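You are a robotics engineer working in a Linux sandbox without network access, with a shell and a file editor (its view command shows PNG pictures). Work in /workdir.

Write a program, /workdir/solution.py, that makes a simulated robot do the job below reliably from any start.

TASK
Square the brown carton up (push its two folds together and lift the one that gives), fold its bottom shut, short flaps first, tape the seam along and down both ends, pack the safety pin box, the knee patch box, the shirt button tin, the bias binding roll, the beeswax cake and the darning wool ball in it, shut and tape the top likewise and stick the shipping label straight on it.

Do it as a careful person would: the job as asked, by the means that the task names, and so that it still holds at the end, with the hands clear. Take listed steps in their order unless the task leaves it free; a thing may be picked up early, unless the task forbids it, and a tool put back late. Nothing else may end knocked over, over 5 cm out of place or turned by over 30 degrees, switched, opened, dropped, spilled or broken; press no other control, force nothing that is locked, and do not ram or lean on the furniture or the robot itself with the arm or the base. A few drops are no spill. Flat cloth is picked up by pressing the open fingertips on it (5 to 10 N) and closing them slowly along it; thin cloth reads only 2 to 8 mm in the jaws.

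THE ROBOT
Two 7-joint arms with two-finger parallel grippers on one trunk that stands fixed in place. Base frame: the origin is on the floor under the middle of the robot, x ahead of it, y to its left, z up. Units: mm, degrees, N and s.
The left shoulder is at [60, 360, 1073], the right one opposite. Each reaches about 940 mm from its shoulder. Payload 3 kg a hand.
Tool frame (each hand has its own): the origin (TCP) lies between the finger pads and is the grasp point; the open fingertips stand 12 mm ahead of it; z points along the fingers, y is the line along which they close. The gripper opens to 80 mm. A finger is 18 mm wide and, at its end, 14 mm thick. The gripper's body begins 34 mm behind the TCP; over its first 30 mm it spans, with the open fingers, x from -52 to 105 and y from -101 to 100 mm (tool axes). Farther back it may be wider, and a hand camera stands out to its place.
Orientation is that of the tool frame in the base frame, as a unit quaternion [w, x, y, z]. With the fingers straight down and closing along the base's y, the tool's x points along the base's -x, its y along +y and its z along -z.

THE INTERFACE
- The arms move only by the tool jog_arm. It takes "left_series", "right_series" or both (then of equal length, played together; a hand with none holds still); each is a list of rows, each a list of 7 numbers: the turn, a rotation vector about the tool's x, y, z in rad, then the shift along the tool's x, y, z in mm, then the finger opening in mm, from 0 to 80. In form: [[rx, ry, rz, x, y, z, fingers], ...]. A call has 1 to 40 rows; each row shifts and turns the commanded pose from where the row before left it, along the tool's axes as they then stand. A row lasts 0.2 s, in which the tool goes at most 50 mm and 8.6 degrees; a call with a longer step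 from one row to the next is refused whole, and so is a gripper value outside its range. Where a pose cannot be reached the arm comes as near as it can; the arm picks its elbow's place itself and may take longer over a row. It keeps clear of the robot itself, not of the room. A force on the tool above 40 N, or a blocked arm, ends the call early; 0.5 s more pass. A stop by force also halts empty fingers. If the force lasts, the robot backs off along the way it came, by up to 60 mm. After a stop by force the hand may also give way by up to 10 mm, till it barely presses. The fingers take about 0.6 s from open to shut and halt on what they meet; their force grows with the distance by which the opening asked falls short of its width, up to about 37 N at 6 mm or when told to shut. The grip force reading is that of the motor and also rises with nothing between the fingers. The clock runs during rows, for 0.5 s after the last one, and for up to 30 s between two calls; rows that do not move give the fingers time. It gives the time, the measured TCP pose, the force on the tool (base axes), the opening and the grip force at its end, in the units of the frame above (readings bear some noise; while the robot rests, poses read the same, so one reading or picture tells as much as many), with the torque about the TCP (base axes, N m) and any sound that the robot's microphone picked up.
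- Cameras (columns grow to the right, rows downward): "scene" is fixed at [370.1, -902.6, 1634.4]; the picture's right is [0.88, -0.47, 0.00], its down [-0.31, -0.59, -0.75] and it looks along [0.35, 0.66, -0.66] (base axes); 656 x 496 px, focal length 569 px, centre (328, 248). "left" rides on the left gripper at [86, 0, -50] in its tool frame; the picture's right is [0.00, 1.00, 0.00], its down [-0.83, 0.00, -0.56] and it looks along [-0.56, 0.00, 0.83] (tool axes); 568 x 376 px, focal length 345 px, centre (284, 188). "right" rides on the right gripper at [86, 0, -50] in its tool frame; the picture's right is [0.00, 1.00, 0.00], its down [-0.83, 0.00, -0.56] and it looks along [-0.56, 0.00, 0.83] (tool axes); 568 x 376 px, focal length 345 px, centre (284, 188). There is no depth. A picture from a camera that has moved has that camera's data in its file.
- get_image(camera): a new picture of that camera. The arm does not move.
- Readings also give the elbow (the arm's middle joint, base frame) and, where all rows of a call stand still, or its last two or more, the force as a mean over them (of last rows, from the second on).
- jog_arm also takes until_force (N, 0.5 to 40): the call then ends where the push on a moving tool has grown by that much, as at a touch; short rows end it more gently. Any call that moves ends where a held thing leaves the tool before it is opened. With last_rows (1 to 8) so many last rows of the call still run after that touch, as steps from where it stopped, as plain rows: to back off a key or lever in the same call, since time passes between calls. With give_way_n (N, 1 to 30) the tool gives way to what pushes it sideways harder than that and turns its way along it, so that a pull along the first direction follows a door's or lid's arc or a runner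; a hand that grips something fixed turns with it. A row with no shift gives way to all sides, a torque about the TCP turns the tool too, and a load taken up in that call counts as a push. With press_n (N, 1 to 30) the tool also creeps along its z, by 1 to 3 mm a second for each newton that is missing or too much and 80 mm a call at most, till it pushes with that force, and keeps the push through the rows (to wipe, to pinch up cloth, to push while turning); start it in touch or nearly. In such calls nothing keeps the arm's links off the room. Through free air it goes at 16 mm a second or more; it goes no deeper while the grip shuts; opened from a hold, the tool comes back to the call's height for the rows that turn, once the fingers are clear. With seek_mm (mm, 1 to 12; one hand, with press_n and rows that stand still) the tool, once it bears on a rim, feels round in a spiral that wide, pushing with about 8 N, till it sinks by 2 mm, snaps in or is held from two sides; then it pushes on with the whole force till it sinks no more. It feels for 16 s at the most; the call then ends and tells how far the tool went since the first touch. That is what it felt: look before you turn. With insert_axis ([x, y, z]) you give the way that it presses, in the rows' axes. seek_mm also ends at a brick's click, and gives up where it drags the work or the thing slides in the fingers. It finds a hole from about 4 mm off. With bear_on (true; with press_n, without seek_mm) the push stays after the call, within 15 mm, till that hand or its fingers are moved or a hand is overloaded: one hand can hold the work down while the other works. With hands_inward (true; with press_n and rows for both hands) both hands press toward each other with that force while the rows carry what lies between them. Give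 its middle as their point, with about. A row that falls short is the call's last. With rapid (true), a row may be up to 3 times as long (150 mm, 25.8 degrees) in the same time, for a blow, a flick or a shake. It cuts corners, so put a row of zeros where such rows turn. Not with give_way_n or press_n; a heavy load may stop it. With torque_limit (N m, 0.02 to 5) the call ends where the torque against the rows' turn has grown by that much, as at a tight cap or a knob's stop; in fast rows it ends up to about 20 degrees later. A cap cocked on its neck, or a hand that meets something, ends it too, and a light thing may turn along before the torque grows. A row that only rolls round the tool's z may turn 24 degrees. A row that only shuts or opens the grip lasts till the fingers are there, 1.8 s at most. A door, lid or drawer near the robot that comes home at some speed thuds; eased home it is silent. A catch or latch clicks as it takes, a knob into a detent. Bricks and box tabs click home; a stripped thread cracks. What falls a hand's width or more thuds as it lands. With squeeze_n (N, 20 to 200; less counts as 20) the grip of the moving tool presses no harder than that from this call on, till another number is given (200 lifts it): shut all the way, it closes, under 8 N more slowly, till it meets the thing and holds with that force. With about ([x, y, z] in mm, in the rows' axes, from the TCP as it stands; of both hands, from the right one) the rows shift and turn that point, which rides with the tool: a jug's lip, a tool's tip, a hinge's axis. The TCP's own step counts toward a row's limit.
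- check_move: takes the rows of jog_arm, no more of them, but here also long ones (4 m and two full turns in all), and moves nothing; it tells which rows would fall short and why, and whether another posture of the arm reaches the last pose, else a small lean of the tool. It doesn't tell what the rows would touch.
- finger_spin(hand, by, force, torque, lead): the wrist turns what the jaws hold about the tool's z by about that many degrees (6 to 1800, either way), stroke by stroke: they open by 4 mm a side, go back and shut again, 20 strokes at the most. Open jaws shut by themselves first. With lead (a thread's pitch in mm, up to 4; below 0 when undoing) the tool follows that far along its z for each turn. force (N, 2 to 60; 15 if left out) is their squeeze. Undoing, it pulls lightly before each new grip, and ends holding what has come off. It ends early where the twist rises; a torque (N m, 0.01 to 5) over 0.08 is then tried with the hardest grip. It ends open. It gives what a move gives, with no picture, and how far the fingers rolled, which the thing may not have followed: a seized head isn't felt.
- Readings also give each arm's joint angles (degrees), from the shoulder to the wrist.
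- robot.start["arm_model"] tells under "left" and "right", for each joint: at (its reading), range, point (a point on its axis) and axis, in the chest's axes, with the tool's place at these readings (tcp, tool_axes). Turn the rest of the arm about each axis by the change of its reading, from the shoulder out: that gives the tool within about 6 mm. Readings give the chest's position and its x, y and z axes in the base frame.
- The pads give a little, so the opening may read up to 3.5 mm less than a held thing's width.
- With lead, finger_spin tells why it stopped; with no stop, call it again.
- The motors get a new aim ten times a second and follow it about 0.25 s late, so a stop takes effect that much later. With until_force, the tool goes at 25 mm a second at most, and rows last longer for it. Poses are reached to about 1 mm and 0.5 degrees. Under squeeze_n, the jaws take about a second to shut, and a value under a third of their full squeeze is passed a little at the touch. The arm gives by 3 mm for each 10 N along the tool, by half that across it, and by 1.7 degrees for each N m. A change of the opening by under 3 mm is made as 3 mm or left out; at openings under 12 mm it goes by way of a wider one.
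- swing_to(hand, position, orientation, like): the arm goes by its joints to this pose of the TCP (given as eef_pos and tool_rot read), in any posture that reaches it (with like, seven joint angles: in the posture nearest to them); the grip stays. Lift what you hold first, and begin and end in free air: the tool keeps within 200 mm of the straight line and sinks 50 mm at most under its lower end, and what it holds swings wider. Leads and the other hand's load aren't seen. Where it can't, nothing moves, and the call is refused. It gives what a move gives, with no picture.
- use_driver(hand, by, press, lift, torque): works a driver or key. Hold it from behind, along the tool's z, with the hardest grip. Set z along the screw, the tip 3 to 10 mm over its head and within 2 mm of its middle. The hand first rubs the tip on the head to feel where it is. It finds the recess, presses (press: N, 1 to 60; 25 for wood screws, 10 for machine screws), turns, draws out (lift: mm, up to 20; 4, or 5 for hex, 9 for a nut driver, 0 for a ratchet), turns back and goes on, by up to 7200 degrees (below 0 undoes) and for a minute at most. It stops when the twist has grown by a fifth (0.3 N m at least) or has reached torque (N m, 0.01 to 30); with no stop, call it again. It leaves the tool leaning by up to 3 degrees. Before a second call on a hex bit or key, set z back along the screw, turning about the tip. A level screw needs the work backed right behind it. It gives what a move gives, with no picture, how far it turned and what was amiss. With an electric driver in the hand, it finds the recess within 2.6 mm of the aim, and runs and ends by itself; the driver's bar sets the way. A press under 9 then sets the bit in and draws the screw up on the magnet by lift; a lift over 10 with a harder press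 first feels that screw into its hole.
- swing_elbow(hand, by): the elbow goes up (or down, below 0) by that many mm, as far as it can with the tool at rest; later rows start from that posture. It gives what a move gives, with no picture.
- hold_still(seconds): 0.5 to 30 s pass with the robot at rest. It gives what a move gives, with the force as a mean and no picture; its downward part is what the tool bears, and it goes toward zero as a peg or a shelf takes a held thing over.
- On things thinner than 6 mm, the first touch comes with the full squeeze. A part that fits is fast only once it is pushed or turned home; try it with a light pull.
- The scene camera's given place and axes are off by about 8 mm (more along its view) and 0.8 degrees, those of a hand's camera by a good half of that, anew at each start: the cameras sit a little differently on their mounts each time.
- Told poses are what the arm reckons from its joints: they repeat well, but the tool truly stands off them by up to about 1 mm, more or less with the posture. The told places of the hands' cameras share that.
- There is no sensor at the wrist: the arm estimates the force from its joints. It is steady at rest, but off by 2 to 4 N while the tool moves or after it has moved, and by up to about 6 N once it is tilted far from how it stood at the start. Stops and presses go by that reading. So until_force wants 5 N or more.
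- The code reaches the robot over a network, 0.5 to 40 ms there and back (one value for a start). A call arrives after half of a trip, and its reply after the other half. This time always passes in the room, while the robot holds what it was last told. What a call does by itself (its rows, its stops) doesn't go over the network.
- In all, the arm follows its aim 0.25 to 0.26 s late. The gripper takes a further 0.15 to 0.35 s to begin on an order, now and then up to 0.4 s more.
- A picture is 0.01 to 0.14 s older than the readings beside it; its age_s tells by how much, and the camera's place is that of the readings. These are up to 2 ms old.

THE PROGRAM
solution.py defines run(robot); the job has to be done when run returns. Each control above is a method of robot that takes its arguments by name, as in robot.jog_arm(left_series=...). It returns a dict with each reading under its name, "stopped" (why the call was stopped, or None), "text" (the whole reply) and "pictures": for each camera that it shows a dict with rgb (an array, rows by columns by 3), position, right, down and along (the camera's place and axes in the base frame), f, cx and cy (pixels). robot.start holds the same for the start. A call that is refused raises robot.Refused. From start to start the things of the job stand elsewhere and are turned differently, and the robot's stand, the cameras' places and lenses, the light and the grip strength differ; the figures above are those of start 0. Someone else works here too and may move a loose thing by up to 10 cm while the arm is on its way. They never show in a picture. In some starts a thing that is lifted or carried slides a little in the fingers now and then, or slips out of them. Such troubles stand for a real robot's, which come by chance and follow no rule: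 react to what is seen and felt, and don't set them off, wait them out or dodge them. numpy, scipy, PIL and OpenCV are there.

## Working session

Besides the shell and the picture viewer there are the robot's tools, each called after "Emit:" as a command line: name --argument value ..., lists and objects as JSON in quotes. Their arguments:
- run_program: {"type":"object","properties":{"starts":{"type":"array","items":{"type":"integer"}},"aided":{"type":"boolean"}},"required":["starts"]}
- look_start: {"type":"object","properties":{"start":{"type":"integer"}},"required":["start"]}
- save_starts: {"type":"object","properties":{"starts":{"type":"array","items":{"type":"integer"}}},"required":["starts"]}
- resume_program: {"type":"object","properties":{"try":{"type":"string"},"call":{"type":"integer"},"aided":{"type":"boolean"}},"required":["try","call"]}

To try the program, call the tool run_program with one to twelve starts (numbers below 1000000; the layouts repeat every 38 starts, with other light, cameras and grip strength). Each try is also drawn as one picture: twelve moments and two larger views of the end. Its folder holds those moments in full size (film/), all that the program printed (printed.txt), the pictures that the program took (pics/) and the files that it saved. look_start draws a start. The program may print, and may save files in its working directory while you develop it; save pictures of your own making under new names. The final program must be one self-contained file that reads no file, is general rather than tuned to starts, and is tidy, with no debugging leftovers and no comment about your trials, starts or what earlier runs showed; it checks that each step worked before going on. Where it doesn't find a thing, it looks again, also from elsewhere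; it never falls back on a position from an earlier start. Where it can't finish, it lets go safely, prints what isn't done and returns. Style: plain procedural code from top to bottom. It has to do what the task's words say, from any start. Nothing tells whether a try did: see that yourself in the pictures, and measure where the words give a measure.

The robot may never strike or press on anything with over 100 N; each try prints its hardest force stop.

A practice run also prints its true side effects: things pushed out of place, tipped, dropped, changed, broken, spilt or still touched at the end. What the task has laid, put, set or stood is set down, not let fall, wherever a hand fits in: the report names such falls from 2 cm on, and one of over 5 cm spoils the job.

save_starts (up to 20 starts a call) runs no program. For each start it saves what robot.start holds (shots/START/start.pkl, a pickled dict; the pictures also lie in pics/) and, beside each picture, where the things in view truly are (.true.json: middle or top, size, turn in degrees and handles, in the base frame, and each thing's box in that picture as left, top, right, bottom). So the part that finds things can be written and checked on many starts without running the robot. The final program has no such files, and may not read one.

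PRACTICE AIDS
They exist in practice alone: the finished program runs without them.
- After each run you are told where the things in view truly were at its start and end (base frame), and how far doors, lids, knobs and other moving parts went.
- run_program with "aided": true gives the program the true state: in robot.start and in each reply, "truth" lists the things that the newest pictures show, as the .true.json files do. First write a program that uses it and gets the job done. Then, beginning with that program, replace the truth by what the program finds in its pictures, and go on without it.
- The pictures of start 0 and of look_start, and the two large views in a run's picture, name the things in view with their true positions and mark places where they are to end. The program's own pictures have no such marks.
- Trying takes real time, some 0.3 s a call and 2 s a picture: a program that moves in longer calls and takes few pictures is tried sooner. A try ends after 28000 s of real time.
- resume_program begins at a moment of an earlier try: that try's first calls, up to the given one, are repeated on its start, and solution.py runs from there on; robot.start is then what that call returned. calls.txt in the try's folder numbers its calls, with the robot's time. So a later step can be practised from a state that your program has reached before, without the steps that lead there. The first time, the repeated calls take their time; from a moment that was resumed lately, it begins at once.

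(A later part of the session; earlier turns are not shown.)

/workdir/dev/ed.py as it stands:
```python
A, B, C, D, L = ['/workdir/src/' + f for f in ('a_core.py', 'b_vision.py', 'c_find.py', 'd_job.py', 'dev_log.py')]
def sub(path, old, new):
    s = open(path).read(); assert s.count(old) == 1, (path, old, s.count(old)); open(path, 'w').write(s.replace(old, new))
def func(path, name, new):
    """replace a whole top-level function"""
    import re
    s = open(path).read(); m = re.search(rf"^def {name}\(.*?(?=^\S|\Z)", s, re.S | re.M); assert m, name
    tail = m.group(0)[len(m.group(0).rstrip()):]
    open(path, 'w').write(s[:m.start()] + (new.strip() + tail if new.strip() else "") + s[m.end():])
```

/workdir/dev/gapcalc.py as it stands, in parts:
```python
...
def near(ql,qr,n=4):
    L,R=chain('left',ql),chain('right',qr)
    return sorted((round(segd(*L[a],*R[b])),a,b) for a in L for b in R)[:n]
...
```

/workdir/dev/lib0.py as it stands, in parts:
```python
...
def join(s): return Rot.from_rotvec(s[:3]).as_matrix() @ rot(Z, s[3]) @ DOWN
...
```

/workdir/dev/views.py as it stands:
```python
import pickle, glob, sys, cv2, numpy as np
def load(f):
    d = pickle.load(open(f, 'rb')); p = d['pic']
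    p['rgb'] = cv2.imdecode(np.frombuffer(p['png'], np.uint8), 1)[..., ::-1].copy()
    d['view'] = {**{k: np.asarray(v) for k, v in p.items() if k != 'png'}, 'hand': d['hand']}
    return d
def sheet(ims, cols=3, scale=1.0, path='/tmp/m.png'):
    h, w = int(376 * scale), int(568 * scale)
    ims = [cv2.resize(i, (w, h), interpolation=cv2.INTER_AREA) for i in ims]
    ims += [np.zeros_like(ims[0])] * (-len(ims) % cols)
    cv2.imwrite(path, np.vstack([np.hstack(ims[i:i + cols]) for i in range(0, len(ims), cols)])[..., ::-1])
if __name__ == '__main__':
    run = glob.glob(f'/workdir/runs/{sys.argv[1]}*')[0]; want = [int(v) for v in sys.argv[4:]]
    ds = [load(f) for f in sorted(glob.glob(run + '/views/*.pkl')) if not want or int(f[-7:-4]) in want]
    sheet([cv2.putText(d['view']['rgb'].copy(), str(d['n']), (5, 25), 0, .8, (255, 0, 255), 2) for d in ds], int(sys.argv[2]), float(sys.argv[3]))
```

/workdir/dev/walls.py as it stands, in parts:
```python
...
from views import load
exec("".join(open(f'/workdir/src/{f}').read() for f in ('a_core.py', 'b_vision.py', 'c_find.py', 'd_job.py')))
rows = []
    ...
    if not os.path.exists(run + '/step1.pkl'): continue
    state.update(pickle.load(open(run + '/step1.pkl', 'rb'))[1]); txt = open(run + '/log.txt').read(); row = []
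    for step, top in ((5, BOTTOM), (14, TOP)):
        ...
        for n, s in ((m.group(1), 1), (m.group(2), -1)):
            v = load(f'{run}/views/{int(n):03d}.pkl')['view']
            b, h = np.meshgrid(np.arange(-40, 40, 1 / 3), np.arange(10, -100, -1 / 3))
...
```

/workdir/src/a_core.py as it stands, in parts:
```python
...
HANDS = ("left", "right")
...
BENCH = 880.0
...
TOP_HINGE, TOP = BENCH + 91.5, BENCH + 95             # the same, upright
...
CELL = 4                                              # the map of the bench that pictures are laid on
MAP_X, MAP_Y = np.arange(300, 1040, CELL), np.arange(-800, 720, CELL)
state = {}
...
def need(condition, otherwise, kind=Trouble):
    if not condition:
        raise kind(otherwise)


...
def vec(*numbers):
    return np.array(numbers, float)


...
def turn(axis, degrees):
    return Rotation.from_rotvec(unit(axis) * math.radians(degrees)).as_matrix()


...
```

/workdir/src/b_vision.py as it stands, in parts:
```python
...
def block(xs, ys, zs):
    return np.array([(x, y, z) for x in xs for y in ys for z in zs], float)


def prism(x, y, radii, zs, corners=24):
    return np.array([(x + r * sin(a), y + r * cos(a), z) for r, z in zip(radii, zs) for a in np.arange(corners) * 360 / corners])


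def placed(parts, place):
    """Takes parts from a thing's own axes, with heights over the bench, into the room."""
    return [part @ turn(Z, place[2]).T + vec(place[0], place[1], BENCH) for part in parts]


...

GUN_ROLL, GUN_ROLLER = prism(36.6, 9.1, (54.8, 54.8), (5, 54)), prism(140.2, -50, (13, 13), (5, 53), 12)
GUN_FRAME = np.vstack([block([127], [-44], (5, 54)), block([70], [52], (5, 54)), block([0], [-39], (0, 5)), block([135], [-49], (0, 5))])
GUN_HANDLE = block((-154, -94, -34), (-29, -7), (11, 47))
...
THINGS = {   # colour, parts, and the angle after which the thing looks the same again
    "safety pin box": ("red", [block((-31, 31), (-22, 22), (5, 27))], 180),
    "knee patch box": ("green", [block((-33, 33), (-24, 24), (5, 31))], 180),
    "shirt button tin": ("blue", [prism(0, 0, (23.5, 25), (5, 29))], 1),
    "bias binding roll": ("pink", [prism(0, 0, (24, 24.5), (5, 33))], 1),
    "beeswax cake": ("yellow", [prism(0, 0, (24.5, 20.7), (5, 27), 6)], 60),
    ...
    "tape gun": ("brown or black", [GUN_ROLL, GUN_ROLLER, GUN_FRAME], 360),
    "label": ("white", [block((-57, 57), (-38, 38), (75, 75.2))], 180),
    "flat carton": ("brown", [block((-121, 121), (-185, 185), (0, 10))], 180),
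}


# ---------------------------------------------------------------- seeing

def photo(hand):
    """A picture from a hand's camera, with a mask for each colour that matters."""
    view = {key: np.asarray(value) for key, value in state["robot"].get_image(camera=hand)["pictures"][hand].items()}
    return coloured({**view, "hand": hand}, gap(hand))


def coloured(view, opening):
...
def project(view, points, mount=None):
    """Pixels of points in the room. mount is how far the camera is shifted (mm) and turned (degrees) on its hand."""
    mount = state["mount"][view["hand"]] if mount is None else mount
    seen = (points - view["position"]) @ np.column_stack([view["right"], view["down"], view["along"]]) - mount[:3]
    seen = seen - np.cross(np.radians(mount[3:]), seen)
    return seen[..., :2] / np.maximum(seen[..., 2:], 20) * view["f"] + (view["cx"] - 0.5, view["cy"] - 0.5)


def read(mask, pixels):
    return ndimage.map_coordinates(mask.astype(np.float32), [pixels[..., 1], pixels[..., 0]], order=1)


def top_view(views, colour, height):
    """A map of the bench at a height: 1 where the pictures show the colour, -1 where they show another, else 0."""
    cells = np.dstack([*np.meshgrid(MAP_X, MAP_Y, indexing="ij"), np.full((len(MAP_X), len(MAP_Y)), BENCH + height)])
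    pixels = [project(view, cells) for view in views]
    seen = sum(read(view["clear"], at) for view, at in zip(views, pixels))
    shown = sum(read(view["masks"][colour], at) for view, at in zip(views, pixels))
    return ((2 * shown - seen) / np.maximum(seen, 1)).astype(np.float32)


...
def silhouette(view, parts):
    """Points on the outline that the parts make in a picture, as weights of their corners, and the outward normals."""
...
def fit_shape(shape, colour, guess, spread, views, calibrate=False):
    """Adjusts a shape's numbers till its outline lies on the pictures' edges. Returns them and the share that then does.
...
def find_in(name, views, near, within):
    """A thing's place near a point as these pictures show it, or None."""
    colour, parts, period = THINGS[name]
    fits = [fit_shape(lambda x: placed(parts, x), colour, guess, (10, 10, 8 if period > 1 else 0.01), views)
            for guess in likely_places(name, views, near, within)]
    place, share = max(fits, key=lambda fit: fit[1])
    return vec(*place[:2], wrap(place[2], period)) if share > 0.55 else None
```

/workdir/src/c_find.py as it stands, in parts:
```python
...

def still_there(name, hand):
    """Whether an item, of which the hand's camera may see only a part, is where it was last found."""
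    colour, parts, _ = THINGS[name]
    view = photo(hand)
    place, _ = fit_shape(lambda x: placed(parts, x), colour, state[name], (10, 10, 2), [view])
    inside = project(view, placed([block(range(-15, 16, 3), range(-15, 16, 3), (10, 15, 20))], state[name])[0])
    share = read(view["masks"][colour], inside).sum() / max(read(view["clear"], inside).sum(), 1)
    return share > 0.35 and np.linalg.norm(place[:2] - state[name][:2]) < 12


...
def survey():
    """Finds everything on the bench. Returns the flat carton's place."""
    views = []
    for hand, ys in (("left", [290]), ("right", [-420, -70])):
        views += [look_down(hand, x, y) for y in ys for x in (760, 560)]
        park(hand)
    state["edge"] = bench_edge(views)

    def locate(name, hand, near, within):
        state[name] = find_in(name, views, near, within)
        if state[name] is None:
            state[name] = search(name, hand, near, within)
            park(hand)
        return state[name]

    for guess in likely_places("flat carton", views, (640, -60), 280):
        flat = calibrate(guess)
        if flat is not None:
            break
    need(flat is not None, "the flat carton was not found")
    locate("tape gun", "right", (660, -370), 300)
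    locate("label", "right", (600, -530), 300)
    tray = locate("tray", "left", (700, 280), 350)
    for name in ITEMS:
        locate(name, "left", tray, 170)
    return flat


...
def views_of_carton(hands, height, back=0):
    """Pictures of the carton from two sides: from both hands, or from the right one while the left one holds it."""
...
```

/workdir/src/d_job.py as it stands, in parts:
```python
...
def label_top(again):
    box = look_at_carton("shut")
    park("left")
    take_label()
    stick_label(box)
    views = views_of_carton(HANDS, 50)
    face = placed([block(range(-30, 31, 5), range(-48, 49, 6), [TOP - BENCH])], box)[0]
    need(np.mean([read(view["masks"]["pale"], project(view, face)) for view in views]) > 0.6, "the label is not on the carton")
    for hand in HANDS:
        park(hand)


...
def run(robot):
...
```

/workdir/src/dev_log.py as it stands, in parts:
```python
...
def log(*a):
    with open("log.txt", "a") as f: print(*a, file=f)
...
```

View /tmp/m.png

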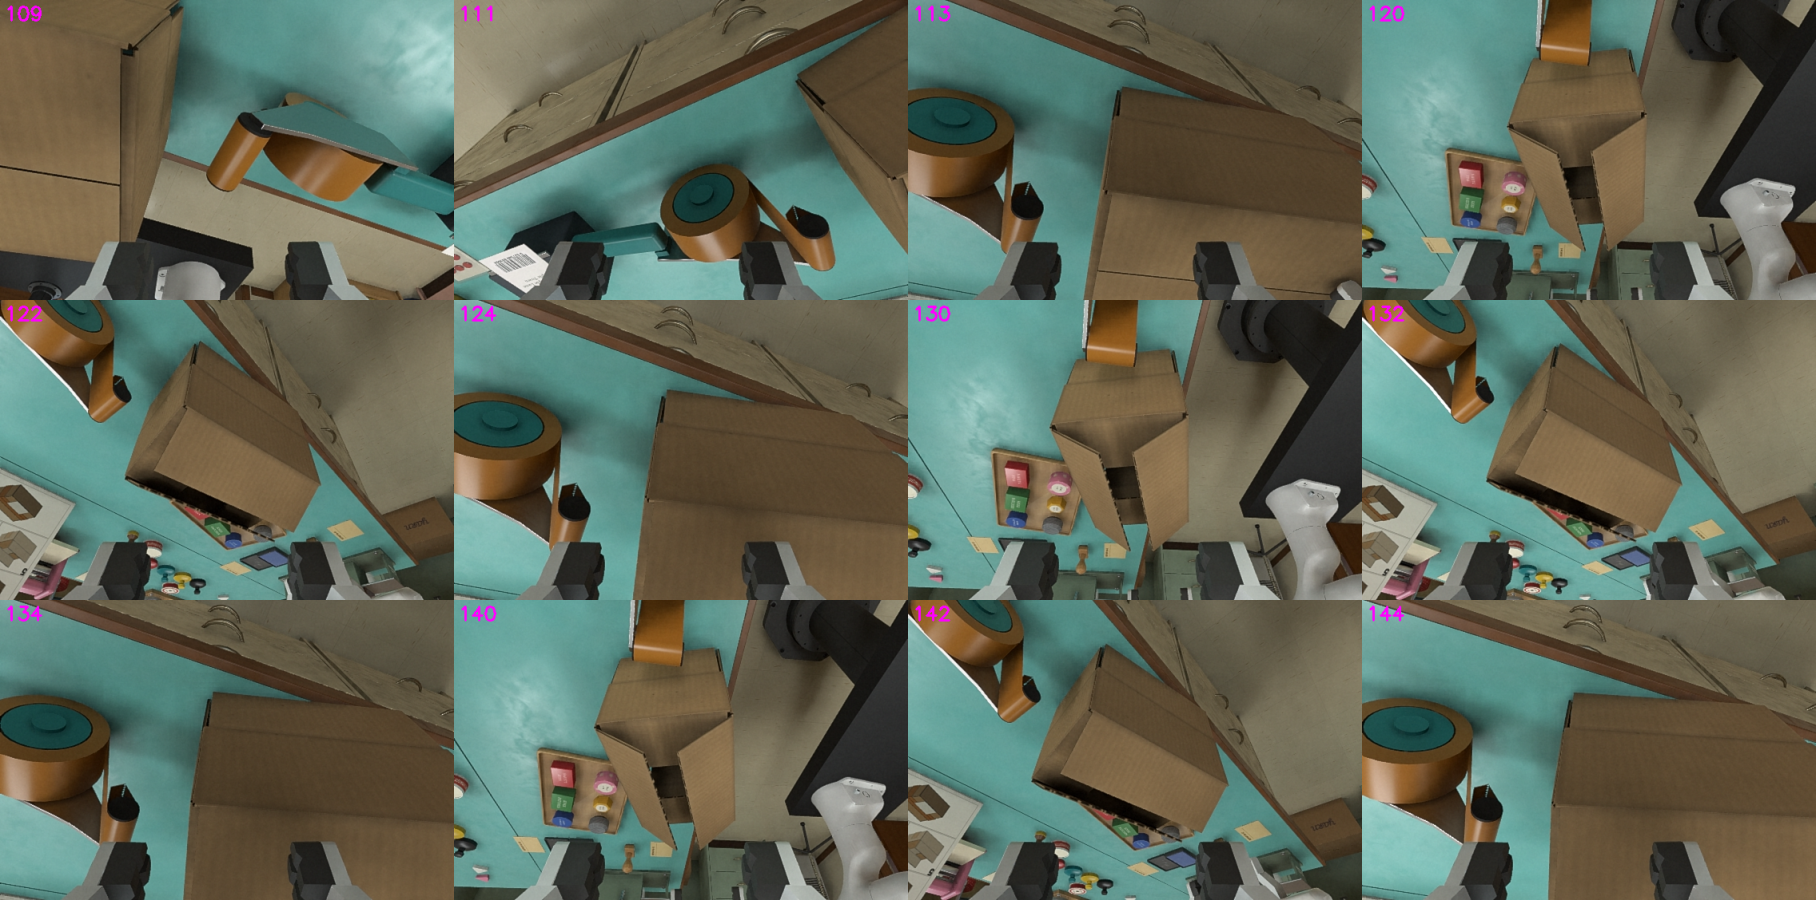

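```bash
cd /workdir; cat dev/dry.py; cat dev/layouts.py | head -30
```

```text
import sys, glob, pickle, time; sys.path.insert(0, '/workdir/dev')
import kin, caps as CP, layouts as LY
exec("".join(open('/workdir/src/' + f).read() for f in ('a_core.py', 'b_vision.py', 'c_find.py', 'd_job.py')).replace('if abs(missing) < 1 + stiffness / 4:', 'if True:').replace('offset = -10 * along', 'offset = 0 * along'))
import os; exec(os.environ.get('SET', ''))
np.set_printoptions(precision=0, suppress=True, linewidth=200)
def grid(xs, ys, zs): return block(np.linspace(*xs), np.linspace(*ys), np.linspace(*zs))
HANDPTS = np.vstack([grid((-18, 18, 2), (-101, 101, 9), (-107, -34, 3)), grid((-52, -27, 2), (-20, 20, 2), (-80, -44, 2)), block([72], (-13, 13), (-49, -81)), block([105], (-13, 13), (-62, -81))])
GUNPTS = np.vstack([GUN_ROLL[::2], GUN_ROLLER[::2], GUN_HANDLE]); GUNPTS = np.column_stack([-45 - GUNPTS[:, 0], GUNPTS[:, 1] + 18, 43.5 - GUNPTS[:, 2]])
def layout(s):
    T = LY.things(s)
    for f in glob.glob(f'/workdir/runs/*_start*/step1.pkl'):
        if int(f.split('_start')[1].split('/')[0]) % 38 == s and os.path.exists(f.replace('step1', 'step0')): T.update(pickle.load(open(f, 'rb'))[3])
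    if 'order tray' not in T:
        P = np.array([T[i]['centre'][:2] for i in ITEMS]); u = np.linalg.svd(P - P.mean(0))[2][0]
        T['order tray'] = dict(centre=[*P.mean(0), 887], yaw=yaw_of(u), size=[300, 200, 14])
    lb = T.get('shipping label') or dict(centre=[655, -575, 955], yaw=-90); T['shipping label'] = lb
    if 'teal tape gun' not in T: T['teal tape gun'] = dict(centre=[lb['centre'][0] + 65, lb['centre'][1] + 150, 909], yaw=0)
    if 'brown carton' not in T: g = T['teal tape gun']['centre']; T['brown carton'] = dict(centre=[g[0] - 40, g[1] + 355, 885], yaw=-90)
    if 'label feeder' not in T: T['label feeder'] = dict(centre=[*spot((*lb['centre'][:2], lb['yaw'] + 90), 26, 0, 0)[:2], 917.5], yaw=lb['yaw'], size=[120, 118, 75])
    return T
class Fake:
    Refused = RuntimeError
    def __init__(self, s, T):
        self.start = pickle.load(open('/workdir/shots/0/start.pkl', 'rb')); self.s = s; self.T = T; self.log = {}
        self.q = {h: np.array(self.start[h + '_joint angles']) for h in HANDS}; self.cmd = {h: kin.fk(h, self.q[h])[:2] for h in HANDS}; self.g = {h: 80 for h in HANDS}
        self.obs = {n: (vec(*t['centre'][:2], t['yaw']), np.array(t['size'][:2]) / 2, t['centre'][2] + t['size'][2] / 2) for n, t in T.items() if 'size' in t and 'carton' not in n and 'gun' not in n and n != 'shipping label'}
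        g = T['teal tape gun']; g = vec(*g['centre'][:2], g['yaw'])
        for n, (x, y, hx, hy, top) in {'gun roll': (36.6, 9, 54, 54, 938), 'gun handle': (-94, -18, 60, 11, 927), 'gun nose': (115, -25, 38, 38, 935)}.items(): self.obs[n] = (vec(*spot(g, x, y, 0)[:2], g[2]), vec(hx, hy), top)
    def who(self):
        f = sys._getframe(1); w = []
        while f:
            if f.f_code.co_filename == '<string>' and f.f_code.co_name not in ('move', 'swing', 'swing_straight', 'press', 'fingers', 'park', 'both', 'need', 'set_elbow', '<listcomp>'): w.append(f"{f.f_code.co_name}:{f.f_lineno - OFF}")
            f = f.f_back
        w = w or ['top']
        return w[0] + '@' + w[-1].split(':')[0][:8]
    def note(self, kind, v, extra=''):
        k = (self.w, kind)
        if k not in self.log or v < self.log[k][0]: self.log[k] = (v, extra)
    def judge(self, moving, carton=False):
        gun = "gun's home" in state
        C = {h: CP.caps(h, self.q[h], gun and h == 'right') for h in HANDS}
        d, a, b = CP.clear(C['left'], C['right'], True); self.note('arms', d + 5, a + '/' + b)
        for h in moving:
            r = kin.M[h]['range']; sl = np.minimum(self.q[h] - r[:, 0], r[:, 1] - self.q[h]); self.note('slack ' + h[0], sl.min() * 2, f'j{sl.argmin() + 1} {self.q[h]}')
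            p, R = self.cmd[h]; P, rad, nm = CP.pts({k: v for k, v in C[h].items() if k not in ('body', 'cam', 'fing', 'handle', 'roll')})
            H = np.vstack([HANDPTS] + ([GUNPTS] if gun and h == 'right' and R[2, 2] > -.95 else [])); P = np.vstack([P, p + H @ R.T]); rad = np.r_[rad, np.zeros(len(H))]; nm = np.r_[nm, ['hand'] * len(HANDPTS), ['gun'] * (len(H) - len(HANDPTS))]
            z = np.where(P[:, 0] + rad > state.get('edge', 0), P[:, 2] - rad - BENCH, 999); self.note('obs ' + h[0], z.min(), 'bench/' + nm[z.argmin()])
            P = np.vstack([P, p + block([0], (-50, 50), [12]) @ R.T]) if carton else P; rad = np.r_[rad, np.zeros(len(P) - len(rad))]; nm = np.r_[nm, ['tip'] * (len(P) - len(nm))]
            for n, (pl, half, top) in {**self.obs, **(state.get('cbox', {}) if carton else {})}.items():
                if 'gun' in n and (gun or 'gun' in self.w) or n == state.get('item') or n in state.get('gone', ()): continue
                L = (P[:, :2] - pl[:2]) @ np.array(sides(pl))[:, :2].T
                hd = np.linalg.norm(L, axis=1) - half[0] if n == 'gun roll' or half[0] == half[1] else np.linalg.norm(np.maximum(np.abs(L) - half, 0), axis=1) + np.minimum((np.abs(L) - half).max(1), 0)
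                vz = P[:, 2] - top; dd = np.where((hd > 0) & (vz > 0), np.hypot(hd, vz), np.maximum(hd, vz)) - rad; self.note('obs ' + h[0], dd.min(), n + '/' + nm[dd.argmin()])
    def reply(self):
        r = {'stopped': None, 'text': ''}
        for h in HANDS:
            x, y, z, w = Rotation.from_matrix(self.cmd[h][1]).as_quat()
            r.update({h + '_eef_pos': self.cmd[h][0], h + '_tool_rot': [w, x, y, z], h + '_ft_force': [0, 0, 14 + (h == 'left')], h + '_finger_gap': self.g[h], h + '_joint angles': self.q[h]})
        return r
    def jog_arm(self, **kw):
        self.w = self.who(); hs = [h for h in HANDS if h + '_series' in kw]; n = len(kw[hs[0] + '_series'])
        for i in range(n):
            for h in hs:
                row = kw[h + '_series'][i]; p, R = self.cmd[h]; self.cmd[h] = p + R @ row[3:6], R @ Rotation.from_rotvec(row[:3]).as_matrix(); self.g[h] = row[6]
                self.q[h], e, a = kin.ik(h, *self.cmd[h], self.q[h], 25, 1.0); self.note('REACH ' + h[0], 20 - 10 * max(e, a), str(self.q[h]))
            if i % 3 == 0 or i == n - 1: self.judge(hs)
        if VERB and any(v in self.w for v in VERB): print('  ', self.w, *[f"{h[0]} {self.cmd[h][0]} q{self.q[h]} e{arm_shape(h, self.q[h], self.cmd[h])[2]:.0f}" for h in hs])
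        return self.reply()
    def swing_to(self, hand, position, orientation, like):
        self.w = self.who(); w, x, y, z = orientation; self.cmd[hand] = np.array(position), Rotation.from_quat([x, y, z, w]).as_matrix()
        q0 = self.q[hand]; q1, e, a = kin.ik(hand, *self.cmd[hand], like); goal = self.cmd[hand]; w0 = self.w; self.w = 'SW ' + w0
        for k in np.linspace(0, 1, 9)[1:-1]:
            self.q[hand] = q0 + (q1 - q0) * k; self.cmd[hand] = kin.fk(hand, self.q[hand])[:2]; self.judge([hand], True)
        self.q[hand] = q1; self.cmd[hand] = goal; self.w = w0; self.note('REACH ' + hand[0], 20 - 10 * max(e, a), str(self.q[hand])); self.judge([hand])
        if VERB and any(v in self.w for v in VERB): print('  ', self.w, 'swing', hand[0], self.cmd[hand][0], self.q[hand], round(arm_shape(hand, self.q[hand], self.cmd[hand])[2]))
        return self.reply()
OFF = sum(len(open('/workdir/src/' + f).readlines()) for f in ('a_core.py', 'b_vision.py', 'c_find.py'))
def need(c, why, kind=None):
    if not c and 'posture' in why: r = state['robot']; r.w = r.who(); print('NO POSTURE', r.s, r.w); raise Trouble(why)
def heard(s): return True
def photo(h): return {'masks': {'pale': 0}}
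def still_there(*a): return True
def find_carton(form, views):
    guess = state['box']; state['shear'] = {'flat': 2, 'lying': 32, 'sleeve': 32}.get(form, 90)
    C = carton_parts(form, state['shear'], state['flaps'] if form == 'open' else [88 * (form in ('shut', 'bottom up'))] * 4).reshape(-1, 3); lo, hi = C.min(0), C.max(0)
    state['cbox'] = {'CARTON': (vec(*spot(guess, *(lo + hi)[:2] / 2, 0)[:2], guess[2]), (hi - lo)[:2] / 2, BENCH + hi[2])}
    return True
def project(*a): return None
def read(*a): return 1
def has_moved(name, hand):
    if name in ITEMS: state['gone'] = state.get('gone', ()) + (name,)
    return False
def find_flat(near): return near
def fit_carton(place, form, views): return place, 2, 0, 1
_gap = gap
def gap(h): return {'take_gun': 22, 'take_item': 45}.get(sys._getframe(1).f_code.co_name, 3)
def survey():
    T = state['robot'].T
    for n, m in (('tray', 'order tray'), ('tape gun', 'teal tape gun'), ('label', 'shipping label'), *[(i, i) for i in ITEMS]): state[n] = vec(*T[m]['centre'][:2], T[m]['yaw'] + 90 * (n == 'label'))
    c = T['brown carton']; c = vec(*c['centre'][:2], c['yaw']); g = T['teal tape gun']['centre'][0]
    state['edge'] = EDGE.get(state['robot'].s, min(585, round((T['shipping label']['centre'][0] - 99 - 35) / 50) * 50 + 35))
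    for h in HANDS: park(h)
    return vec(*spot(c, 75, 0, 0)[:2], c[2] + 90)
EDGE = pickle.load(open('/workdir/dev/edges.pkl', 'rb')) if glob.glob('/workdir/dev/edges.pkl') else {}
def one(s):
    T = layout(s)
    if any(n not in T for n in ('teal tape gun', 'order tray', 'brown carton', 'shipping label', *ITEMS)): print('skip', s); return s, {}
    r = Fake(s, T); begin(r)
    try: [step(False) for _, step in STEPS]
    except Trouble as t: print('TROUBLE', s, t, r.w)
    w = working_place(); print(s, state['edge'], w, packing_place(w), end=';  '); return s, r.log
if __name__ == '__main__':
    from multiprocessing import Pool
    starts = eval(sys.argv[1]); limit = float(sys.argv[2]); VERB = sys.argv[3:]; out = {}
    for s, lg in Pool(2).map(one, starts):
        for k, (v, extra) in lg.items(): out.setdefault(k, []).append((v, s, extra))
    for k, L in out.items():
        bad = sorted(x for x in L if x[0] < limit)
        if bad and not ('feeder' in bad[0][2] and bad[0][0] > 2): print(f"{k[0]:26s}{k[1]:9s} {bad[0][0]:5.0f} {bad[0][2]}  {len(bad)}: {[b[1] for b in bad[:5]]}")
import json, glob, numpy as np, math
def things(s):
    T = {}
    for f in sorted(glob.glob(f'/workdir/shots/{s}/pics/*.true.json')):
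        for t in json.load(open(f))['things']: T.setdefault(t['name'], t)
    return T
def rect(c, size, yaw):
    u = np.array([math.cos(math.radians(yaw)), math.sin(math.radians(yaw))]); w = np.array([-u[1], u[0]])
    return np.array([np.array(c[:2]) + u*a*size[0]/2 + w*b*size[1]/2 for a, b in ((-1,-1),(1,-1),(1,1),(-1,1))])
ITEMS = ["safety pin box", "knee patch box", "shirt button tin", "bias binding roll", "beeswax cake", "darning wool ball"]
if __name__ == '__main__':
    import cv2
    W = np.full((5*250, 8*200, 3), 255, np.uint8)
    for s in range(38):
        T = things(s); ox, oy = s % 8 * 200, s // 8 * 250
        px = lambda P: np.array([[ox + 100 - (p[1]+50)/7, oy + 200 - (p[0]-300)/7*1.0] for p in P]).astype(np.int32)
        c = T.get('brown carton')
        if c:
            u = np.array([math.cos(math.radians(c['yaw'])), math.sin(math.radians(c['yaw']))])
            cv2.polylines(W, [px(rect(np.array(c['centre'][:2]) + 75*u, (370, 242), c['yaw']))], True, (30, 80, 160), 1)
        for n, col in (('teal tape gun', (128,128,0)), ('order tray', (0,120,255)), ('shipping label', (0,0,0))) + tuple((i, (0,0,255)) for i in ITEMS):
            if n in T: cv2.polylines(W, [px(rect(T[n]['centre'], T[n]['size'], T[n]['yaw']))], True, col, 1)
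        for y in (360, -360): cv2.circle(W, tuple(px([(60, y)])[0]), 3, (0,0,0), -1)
        cv2.circle(W, tuple(px([(660, 0)])[0]), 2, (255,0,0), -1)
        cv2.putText(W, str(s), (ox+5, oy+100), 0, 0.5, (0,0,0))
        g = T.get('teal tape gun'); lb = T.get('shipping label')
        its = np.array([T[i]['centre'] for i in ITEMS if i in T])
        print(s, c and (c['centre'][:2], c['yaw']), 'gun', g and (g['centre'][:2], g['yaw']), 'label', lb and (lb['centre'][:2], lb['yaw']), 'items', len(its), its[:, :2].min(0), its[:, :2].max(0))
    cv2.imwrite('/tmp/m.png', W[60:])
```

```bash
cd /workdir; cp -r src src_v2; python3 - <<'E'
import sys; sys.path.insert(0, 'dev')
from ed import *
sub(B, '''GUN_ROLL, GUN_ROLLER = prism''', '''def on_edge(parts):
    """The tape gun's parts when it stands on its roll and its handle's end, the roll's hub to the left."""
    return [(part - (36.6, 9.1, 29.5)) @ (turn(Y, -21.5) @ turn(X, -90)).T + Z * 54.8 for part in parts]


GUN_ROLL, GUN_ROLLER = prism''')
sub(B, '''    "label": ("white",''', '''    "standing tape gun": ("brown or black", on_edge([GUN_ROLL, GUN_ROLLER, GUN_FRAME]), 360),
    "label": ("white",''')
sub(B, '''(0, 10))], 180),
}
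''', '''(0, 10))], 180),
}
MARKS = {    # points at which a thing shows a colour of its own; the gun's hub is of the bench's colour
    "tape gun": [("brown", prism(36.6, 9.1, [46], [54])), ("bench", prism(36.6, 9.1, [26], [54])),
                 ("dark", prism(140.2, -50, [6], [53]))],
    "standing tape gun": [("brown", block((-25, 0, 25), (-15, 0, 15), [105])), ("brown", block((71, 79), (-15, 0, 15), [155])),
                          ("bench", block(range(-90, 31, 20), (-70, 70), [0]))],
}
''')
sub(B, '''def top_view(''', '''def shows(views, colour, points):
    """The share of the points in view that have a colour."""
    pixels = [project(view, points) for view in views]
    seen = sum(read(view["clear"], at).sum() for view, at in zip(views, pixels))
    return sum(read(view["masks"][colour], at).sum() for view, at in zip(views, pixels)) / max(seen, 1)


def top_view(''')
func(B, 'likely_places', '''
def patterns(name, yaw):
    """Weights on the map for a thing at a yaw: for its footprint's rim against the surroundings, and for each of its marks."""
    parts = THINGS[name][1]
    half = int(np.linalg.norm(np.vstack(parts)[:, :2], axis=1).max() / CELL) + 8
    inside = np.zeros((2 * half + 1,) * 2, np.uint8)
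    for part in placed(parts, (0, 0, yaw)):
        cv2.fillConvexPoly(inside, cv2.convexHull(np.round(part[:, 1::-1] / CELL + half).astype(np.int32)), 1)
    rim = inside - cv2.erode(inside, np.ones((7, 7)))
    around = cv2.dilate(inside, np.ones((7, 7))) - inside
    marks = [np.histogram2d(*points[:, :2].T / CELL, len(inside), [(-half - 0.5, half + 0.5)] * 2)[0] / len(points)
             for points in placed([points for _, points in MARKS.get(name, [])], (0, 0, yaw))]
    return [rim / rim.sum() - around / around.sum(), *marks]


def likely_places(name, views, near, within):
    """Three places near a point at which a thing's footprint fits its colour, with none of that colour round it."""
    colour, parts, period = THINGS[name]
    charts = [top_view(views, colour, parts[0][:, 2].max() - 4)]
    charts += [top_view(views, mark, points[0, 2]) for mark, points in MARKS.get(name, [])]
    charts[0][MAP_X < state["edge"] - 10] = -1
    yaws = np.arange(0, period, 6)
    fits = [sum(cv2.filter2D(chart, -1, pattern.astype(np.float32), borderType=cv2.BORDER_CONSTANT)
                for chart, pattern in zip(charts, patterns(name, yaw))) for yaw in yaws]
    best, places = np.max(fits, axis=0), []
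    best[np.hypot(MAP_X[:, None] - near[0], MAP_Y - near[1]) > within] = -9
    for _ in range(3):
        i, j = np.unravel_index(best.argmax(), best.shape)
        places.append(vec(MAP_X[i], MAP_Y[j], yaws[np.argmax([fit[i, j] for fit in fits])]))
        best[np.hypot(MAP_X[:, None] - MAP_X[i], MAP_Y - MAP_Y[j]) < 35] = -9
    return places
''')
sub(B, '''    place, share = max(fits, key=lambda fit: fit[1])
''', '''    fits = [fit for fit in fits if all(shows(views, mark, *placed([points], fit[0])) > 0.5 for mark, points in MARKS.get(name, []))]
    place, share = max(fits, key=lambda fit: fit[1], default=(None, 0))
''')
func(C, 'still_there', '''
def still_there(name, hand):
    """Whether an item, of which the hand's camera may see only a part, is where it was last found."""
    colour, parts, _ = THINGS[name]
    views = [photo(hand)]
    place, _ = fit_shape(lambda x: placed(parts, x), colour, state[name], (10, 10, 2), views)
    core = block(range(-15, 16, 3), range(-15, 16, 3), (10, 15, 20))
    return shows(views, colour, *placed([core], state[name])) > 0.2 and np.linalg.norm(place[:2] - state[name][:2]) < 12
''')
sub(D, '''    views = views_of_carton(HANDS, 50)
    face = placed([block(range(-30, 31, 5), range(-48, 49, 6), [TOP - BENCH])], box)[0]
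    need(np.mean([read(view["masks"]["pale"], project(view, face)) for view in views]) > 0.6, "the label is not on the carton")
''', '''    face = block(range(-30, 31, 5), range(-48, 49, 6), [TOP - BENCH])
    need(shows(views_of_carton(HANDS, 50), "pale", *placed([face], box)) > 0.6, "the label is not on the carton", Miss)
''')
E
cat > dev/guns.py <<'E'
import sys, glob, pickle, os, re, time
sys.path.insert(0, '/workdir/dev')
from views import load
exec("".join(open(f'/workdir/src/{f}').read() for f in ('a_core.py', 'b_vision.py', 'c_find.py', 'd_job.py')))
np.set_printoptions(precision=1, suppress=True, linewidth=200)
def one(run):
    if not os.path.exists(run + '/step1.pkl'): return
    saved = pickle.load(open(run + '/step1.pkl', 'rb')); state.update(saved[1]); txt = open(run + '/log.txt').read()
    get = lambda n, g=80: coloured(load(f'{run}/views/{int(n):03d}.pkl')['view'], g)
    ns = re.findall(r'\[(\d+)\] look_down:\d+ photo', txt)[:6]; t = saved[3].get('teal tape gun')
    if not t: return
    true = vec(*t['centre'][:2], t['yaw']); out = run[-11:]
    def rep(views, near, within):
        p = find_in("tape gun", views, near, within)
        return " None" if p is None else f" {p - true} " + "/".join(f"{shows(views, m, *placed([pts], p)):.2f}" for m, pts in MARKS['tape gun'])
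    views = [get(n) for n in ns]; t0 = time.time(); out += rep(views, (660, -370), 300) + f" {time.time() - t0:.0f}s st:{find_in('standing tape gun', views, (660, -370), 400)}"
    for n in re.findall(r'\[(\d+)\] has_moved:\d+ photo right\n   find tape gun', txt)[:2]: out += rep([get(n, 60)], true, 125)
    print(out, flush=True)
if __name__ == '__main__':
    from multiprocessing import Pool
    Pool(2).map(one, sorted(sum([glob.glob('/workdir/runs/' + a + '*') for a in sys.argv[1:]], [])), 1)
E
OMP_NUM_THREADS=1 python3 dev/guns.py 083 088
```

```text
083_start11 [-0.1  1.2 -0.7] 1.00/1.00/1.00 1s st:[ 509.1 -693.3   89.9] [ 0.1  0.3 -0.4] 1.00/1.00/1.00 [-3.3  0.4 -0.4] 1.00/1.00/1.00
/083_start0 [ 0.9  0.8 -1. ] 1.00/1.00/1.00 1s st:[ 508.8 -637.6   88.6] [ 0.2  0.6 -0.1] 1.00/1.00/1.00 [ 1.3  0.6 -0.5] 1.00/1.00/1.00
083_start17 [-1.   2.1 -0. ] 1.00/1.00/1.00 1s st:[ 508.4 -582.2   89.5] [-0.7  3.  -0.6] 1.00/1.00/1.00
083_start16 [-0.8  0.4  0.1] 1.00/1.00/1.00 1s st:[811.5 -74.5 155.3] [-0.2 -0.3 -0.4] 1.00/1.00/1.00 [ 1.4 -1.5 -0.8] 1.00/1.00/1.00
/083_start2 [-0.7  1.6  0.5] 1.00/1.00/1.00 1s st:None [ 0.9  1.2 -0.2] 1.00/1.00/1.00 [ 3.2  2.  -0.5] 1.00/1.00/1.00
083_start22 [ 0.5 -1.6  0.6] 1.00/1.00/1.00 1s st:[525.8 -43.  -92.4] [ 1.8  0.4 -0.6] 1.00/1.00/1.00 [ 2.1  0.4 -0.7] 1.00/1.00/1.00
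083_start24 [0.4 0.8 0.4] 1.00/1.00/1.00 1s st:[ 509.5 -584.3   88.9]
/083_start3 [ 0.2  1.6 -0.1] 1.00/1.00/1.00 1s st:[817.1 -98.9 105.7] [ 0.7  0.2 -0.6] 1.00/1.00/1.00
083_start31 [ 0.  -0.4  1.2] 1.00/1.00/1.00 1s st:[ 458.2 -462.2   90.2] [ 0.4  1.5 -0.3] 1.00/1.00/1.00 [ 0.6  1.9 -0.4] 1.00/1.00/1.00
083_start33 [ 0.5  0.2 -0.1] 1.00/1.00/1.00 1s st:None [ 1.   1.3 -0.7] 1.00/1.00/1.00 [-13.3 -26.6  14.6] 1.00/1.00/1.00
/083_start5 [-0.8 -1.   1.8] 1.00/1.00/1.00 1s st:[ 456.9 -464.    88.9] [-0.2  0.4 -0.4] 1.00/1.00/1.00 None
/083_start9 [-1.8 -0.2  0.9] 1.00/1.00/1.00 1s st:None [ 0.1  1.3 -0.9] 1.00/1.00/1.00 [-0.1  0.5 -1.8] 1.00/1.00/1.00
088_start12 [-0.5  0.9  0.3] 1.00/1.00/1.00 1s st:[ 408.6 -464.6   90.4]
/088_start0 [ 0.6  0.8 -1. ] 1.00/1.00/1.00 1s st:[ 508.4 -637.1   89.2] [ 1.4  1.  -0.3] 1.00/1.00/1.00 [ 0.7  1.6 -0.6] 1.00/1.00/1.00
088_start17 [-0.8  1.5  0.4] 1.00/1.00/1.00 1s st:[ 509.5 -582.1   89.5] [-0.7  2.6 -0.5] 1.00/1.00/1.00
088_start16 [-0.9  0.4  0.2] 1.00/1.00/1.00 1s st:[811.2 -74.2 155.5] [-0.1 -0.1 -0.3] 1.00/1.00/1.00 [ 0.1 -1.1 -0.6] 1.00/1.00/1.00
088_start20 [0.2 1.4 0.6] 1.00/1.00/1.00 1s st:[ 458.8 -393.2  -88.7] [ 0.2  0.7 -0.8] 1.00/1.00/1.00 [ 0.4  4.2 -0.9] 1.00/1.00/1.00
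088_start24 [0.6 0.6 0.2] 1.00/1.00/1.00 1s st:[ 510.1 -541.6   89. ] [ 0.6  0.  -0.2] 1.00/1.00/1.00 [ 2.  -0.1 -1. ] 1.00/1.00/1.00
088_start27 [ 0.1  0.5 -0.4] 1.00/1.00/1.00 1s st:[ 509.1 -638.4   89.8] [ 0.3  0.5 -0.3] 1.00/1.00/1.00 None
/088_start3 [ 0.3  1.7 -0.1] 1.00/1.00/1.00 1s st:[817.3 -98.9 106.2] [ 0.9  0.7 -0.5] 1.00/1.00/1.00 [ 1.5  0.6 -0.6] 1.00/1.00/1.00
088_start31 [ 0.4 -0.2  1.1] 1.00/1.00/1.00 1s st:[ 458.1 -465.6   89.2] [ 0.5  1.7 -0.3] 1.00/1.00/1.00 [ 1.6  3.  -0.6] 1.00/1.00/1.00
088_start33 [ 0.7  0.2 -0.1] 1.00/1.00/1.00 1s st:None [ 1.1  1.  -0.8] 1.00/1.00/1.00 [-0.9 -0.9 -1.7] 1.00/1.00/1.00
/088_start6 [-0.8  0.8 -0. ] 1.00/1.00/1.00 1s st:[ 507.8 -527.    89.8] [-0.3  0.5 -0.6] 1.00/1.00/1.00 [-0.4  1.5 -1. ] 1.00/1.00/1.00
/088_start9 [-1.8 -0.3  0.8] 1.00/1.00/1.00 1s st:None [-0.3  1.2 -0.7] 1.00/1.00/1.00 [-0.9  1.3 -1.3] 1.00/1.00/1.00
```

```bash
cd /workdir; python3 - <<'E'
import sys; sys.path.insert(0, 'dev')
from ed import *
sub(B, '''("bench", block(range(-90, 31, 20), (-70, 70), [0]))],''', '''*[("bench", block(range(-90, 31, 20), [y], [0])) for y in (-65, 65)]],''')
sub(B, "fit[0])) > 0.5 for mark", "fit[0])) > 0.7 for mark")
E
OMP_NUM_THREADS=1 python3 dev/guns.py 083 088 | grep -o "st:\[[^]]*\]\|st:None" | sort | uniq -c
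cat > /tmp/t.py <<'E'
import sys, pickle; sys.path.insert(0, '/workdir/dev')
from guns import *
from views import sheet
run = '/workdir/runs/088_start27'; state.update(pickle.load(open(run + '/step1.pkl', 'rb'))[1])
V = {n: coloured(load(f'{run}/views/{n}.pkl')['view'], 50) for n in (109, 111, 113)}; name = 'standing tape gun'; ims = []
for ns in ((109,), (111,), (109, 111, 113)):
    views = [V[n] for n in ns]
    for g in likely_places(name, views, (620, -300), 300):
        p, sh = fit_shape(lambda x: placed(THINGS[name][1], x), THINGS[name][0], g, (10, 10, 8), views)
        print(ns, g, p, round(sh, 2), [round(shows(views, m, *placed([pts], p)), 2) for m, pts in MARKS[name]])
p = find_in(name, list(V.values()), (620, -300), 300); print(p)
p = p if p is not None else likely_places(name, views, (620, -300), 300)[0]
for v in V.values():
    im = v['rgb'].copy()
    for q in silhouette(v, placed(THINGS[name][1] + on_edge([GUN_HANDLE]), p))[2]: cv2.circle(im, (int(q[0]), int(q[1])), 1, (255, 0, 0), -1)
    for m, pts in MARKS[name]:
        for q in project(v, placed([pts], p)[0]): cv2.circle(im, (int(q[0]), int(q[1])), 2, (0, 0, 255), -1)
    ims.append(im)
sheet(ims, 3, 1)
E
python3 /tmp/t.py
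```

```text
     24 st:None
(109,) [ 608. -248.  204.] [ 584.6 -255.8  181.5] 0.59 [np.float32(0.92), np.float32(0.0), np.float32(1.0), np.float32(0.57)]
(109,) [ 604. -292.   90.] [ 600.4 -274.2   88. ] 0.58 [np.float32(0.62), np.float32(1.0), np.float32(0.69), np.float32(0.49)]
(109,) [ 660. -236.  180.] [ 664.3 -240.8  181.7] 0.06 [np.float32(0.5), np.float32(0.93), np.float32(1.0), np.float32(1.0)]
(111,) [ 628. -316.  162.] [ 642.5 -315.4  167.1] 0.25 [np.float32(0.74), np.float32(0.67), np.float32(0.42), np.float32(0.57)]
(111,) [ 596. -136.  210.] [ 577.  -133.1  207.2] 0.44 [np.float32(1.0), np.float32(1.0), np.float32(0.0), np.float32(1.0)]
(111,) [ 628. -260.  198.] [ 644.4 -277.5  184.9] 0.26 [np.float32(1.0), np.float32(1.0), np.float32(1.0), np.float32(0.57)]
(109, 111, 113) [ 636. -308.   60.] [ 645.6 -303.1   58.1] 0.32 [np.float32(0.92), np.float32(0.67), np.float32(0.82), np.float32(0.83)]
(109, 111, 113) [ 628. -256.  210.] [ 620.3 -252.8  204.2] 0.11 [np.float32(0.81), np.float32(0.67), np.float32(1.0), np.float32(0.65)]
(109, 111, 113) [ 656. -228.  198.] [ 653.5 -235.7  187.7] 0.13 [np.float32(0.56), np.float32(0.92), np.float32(1.0), np.float32(0.69)]
None
```

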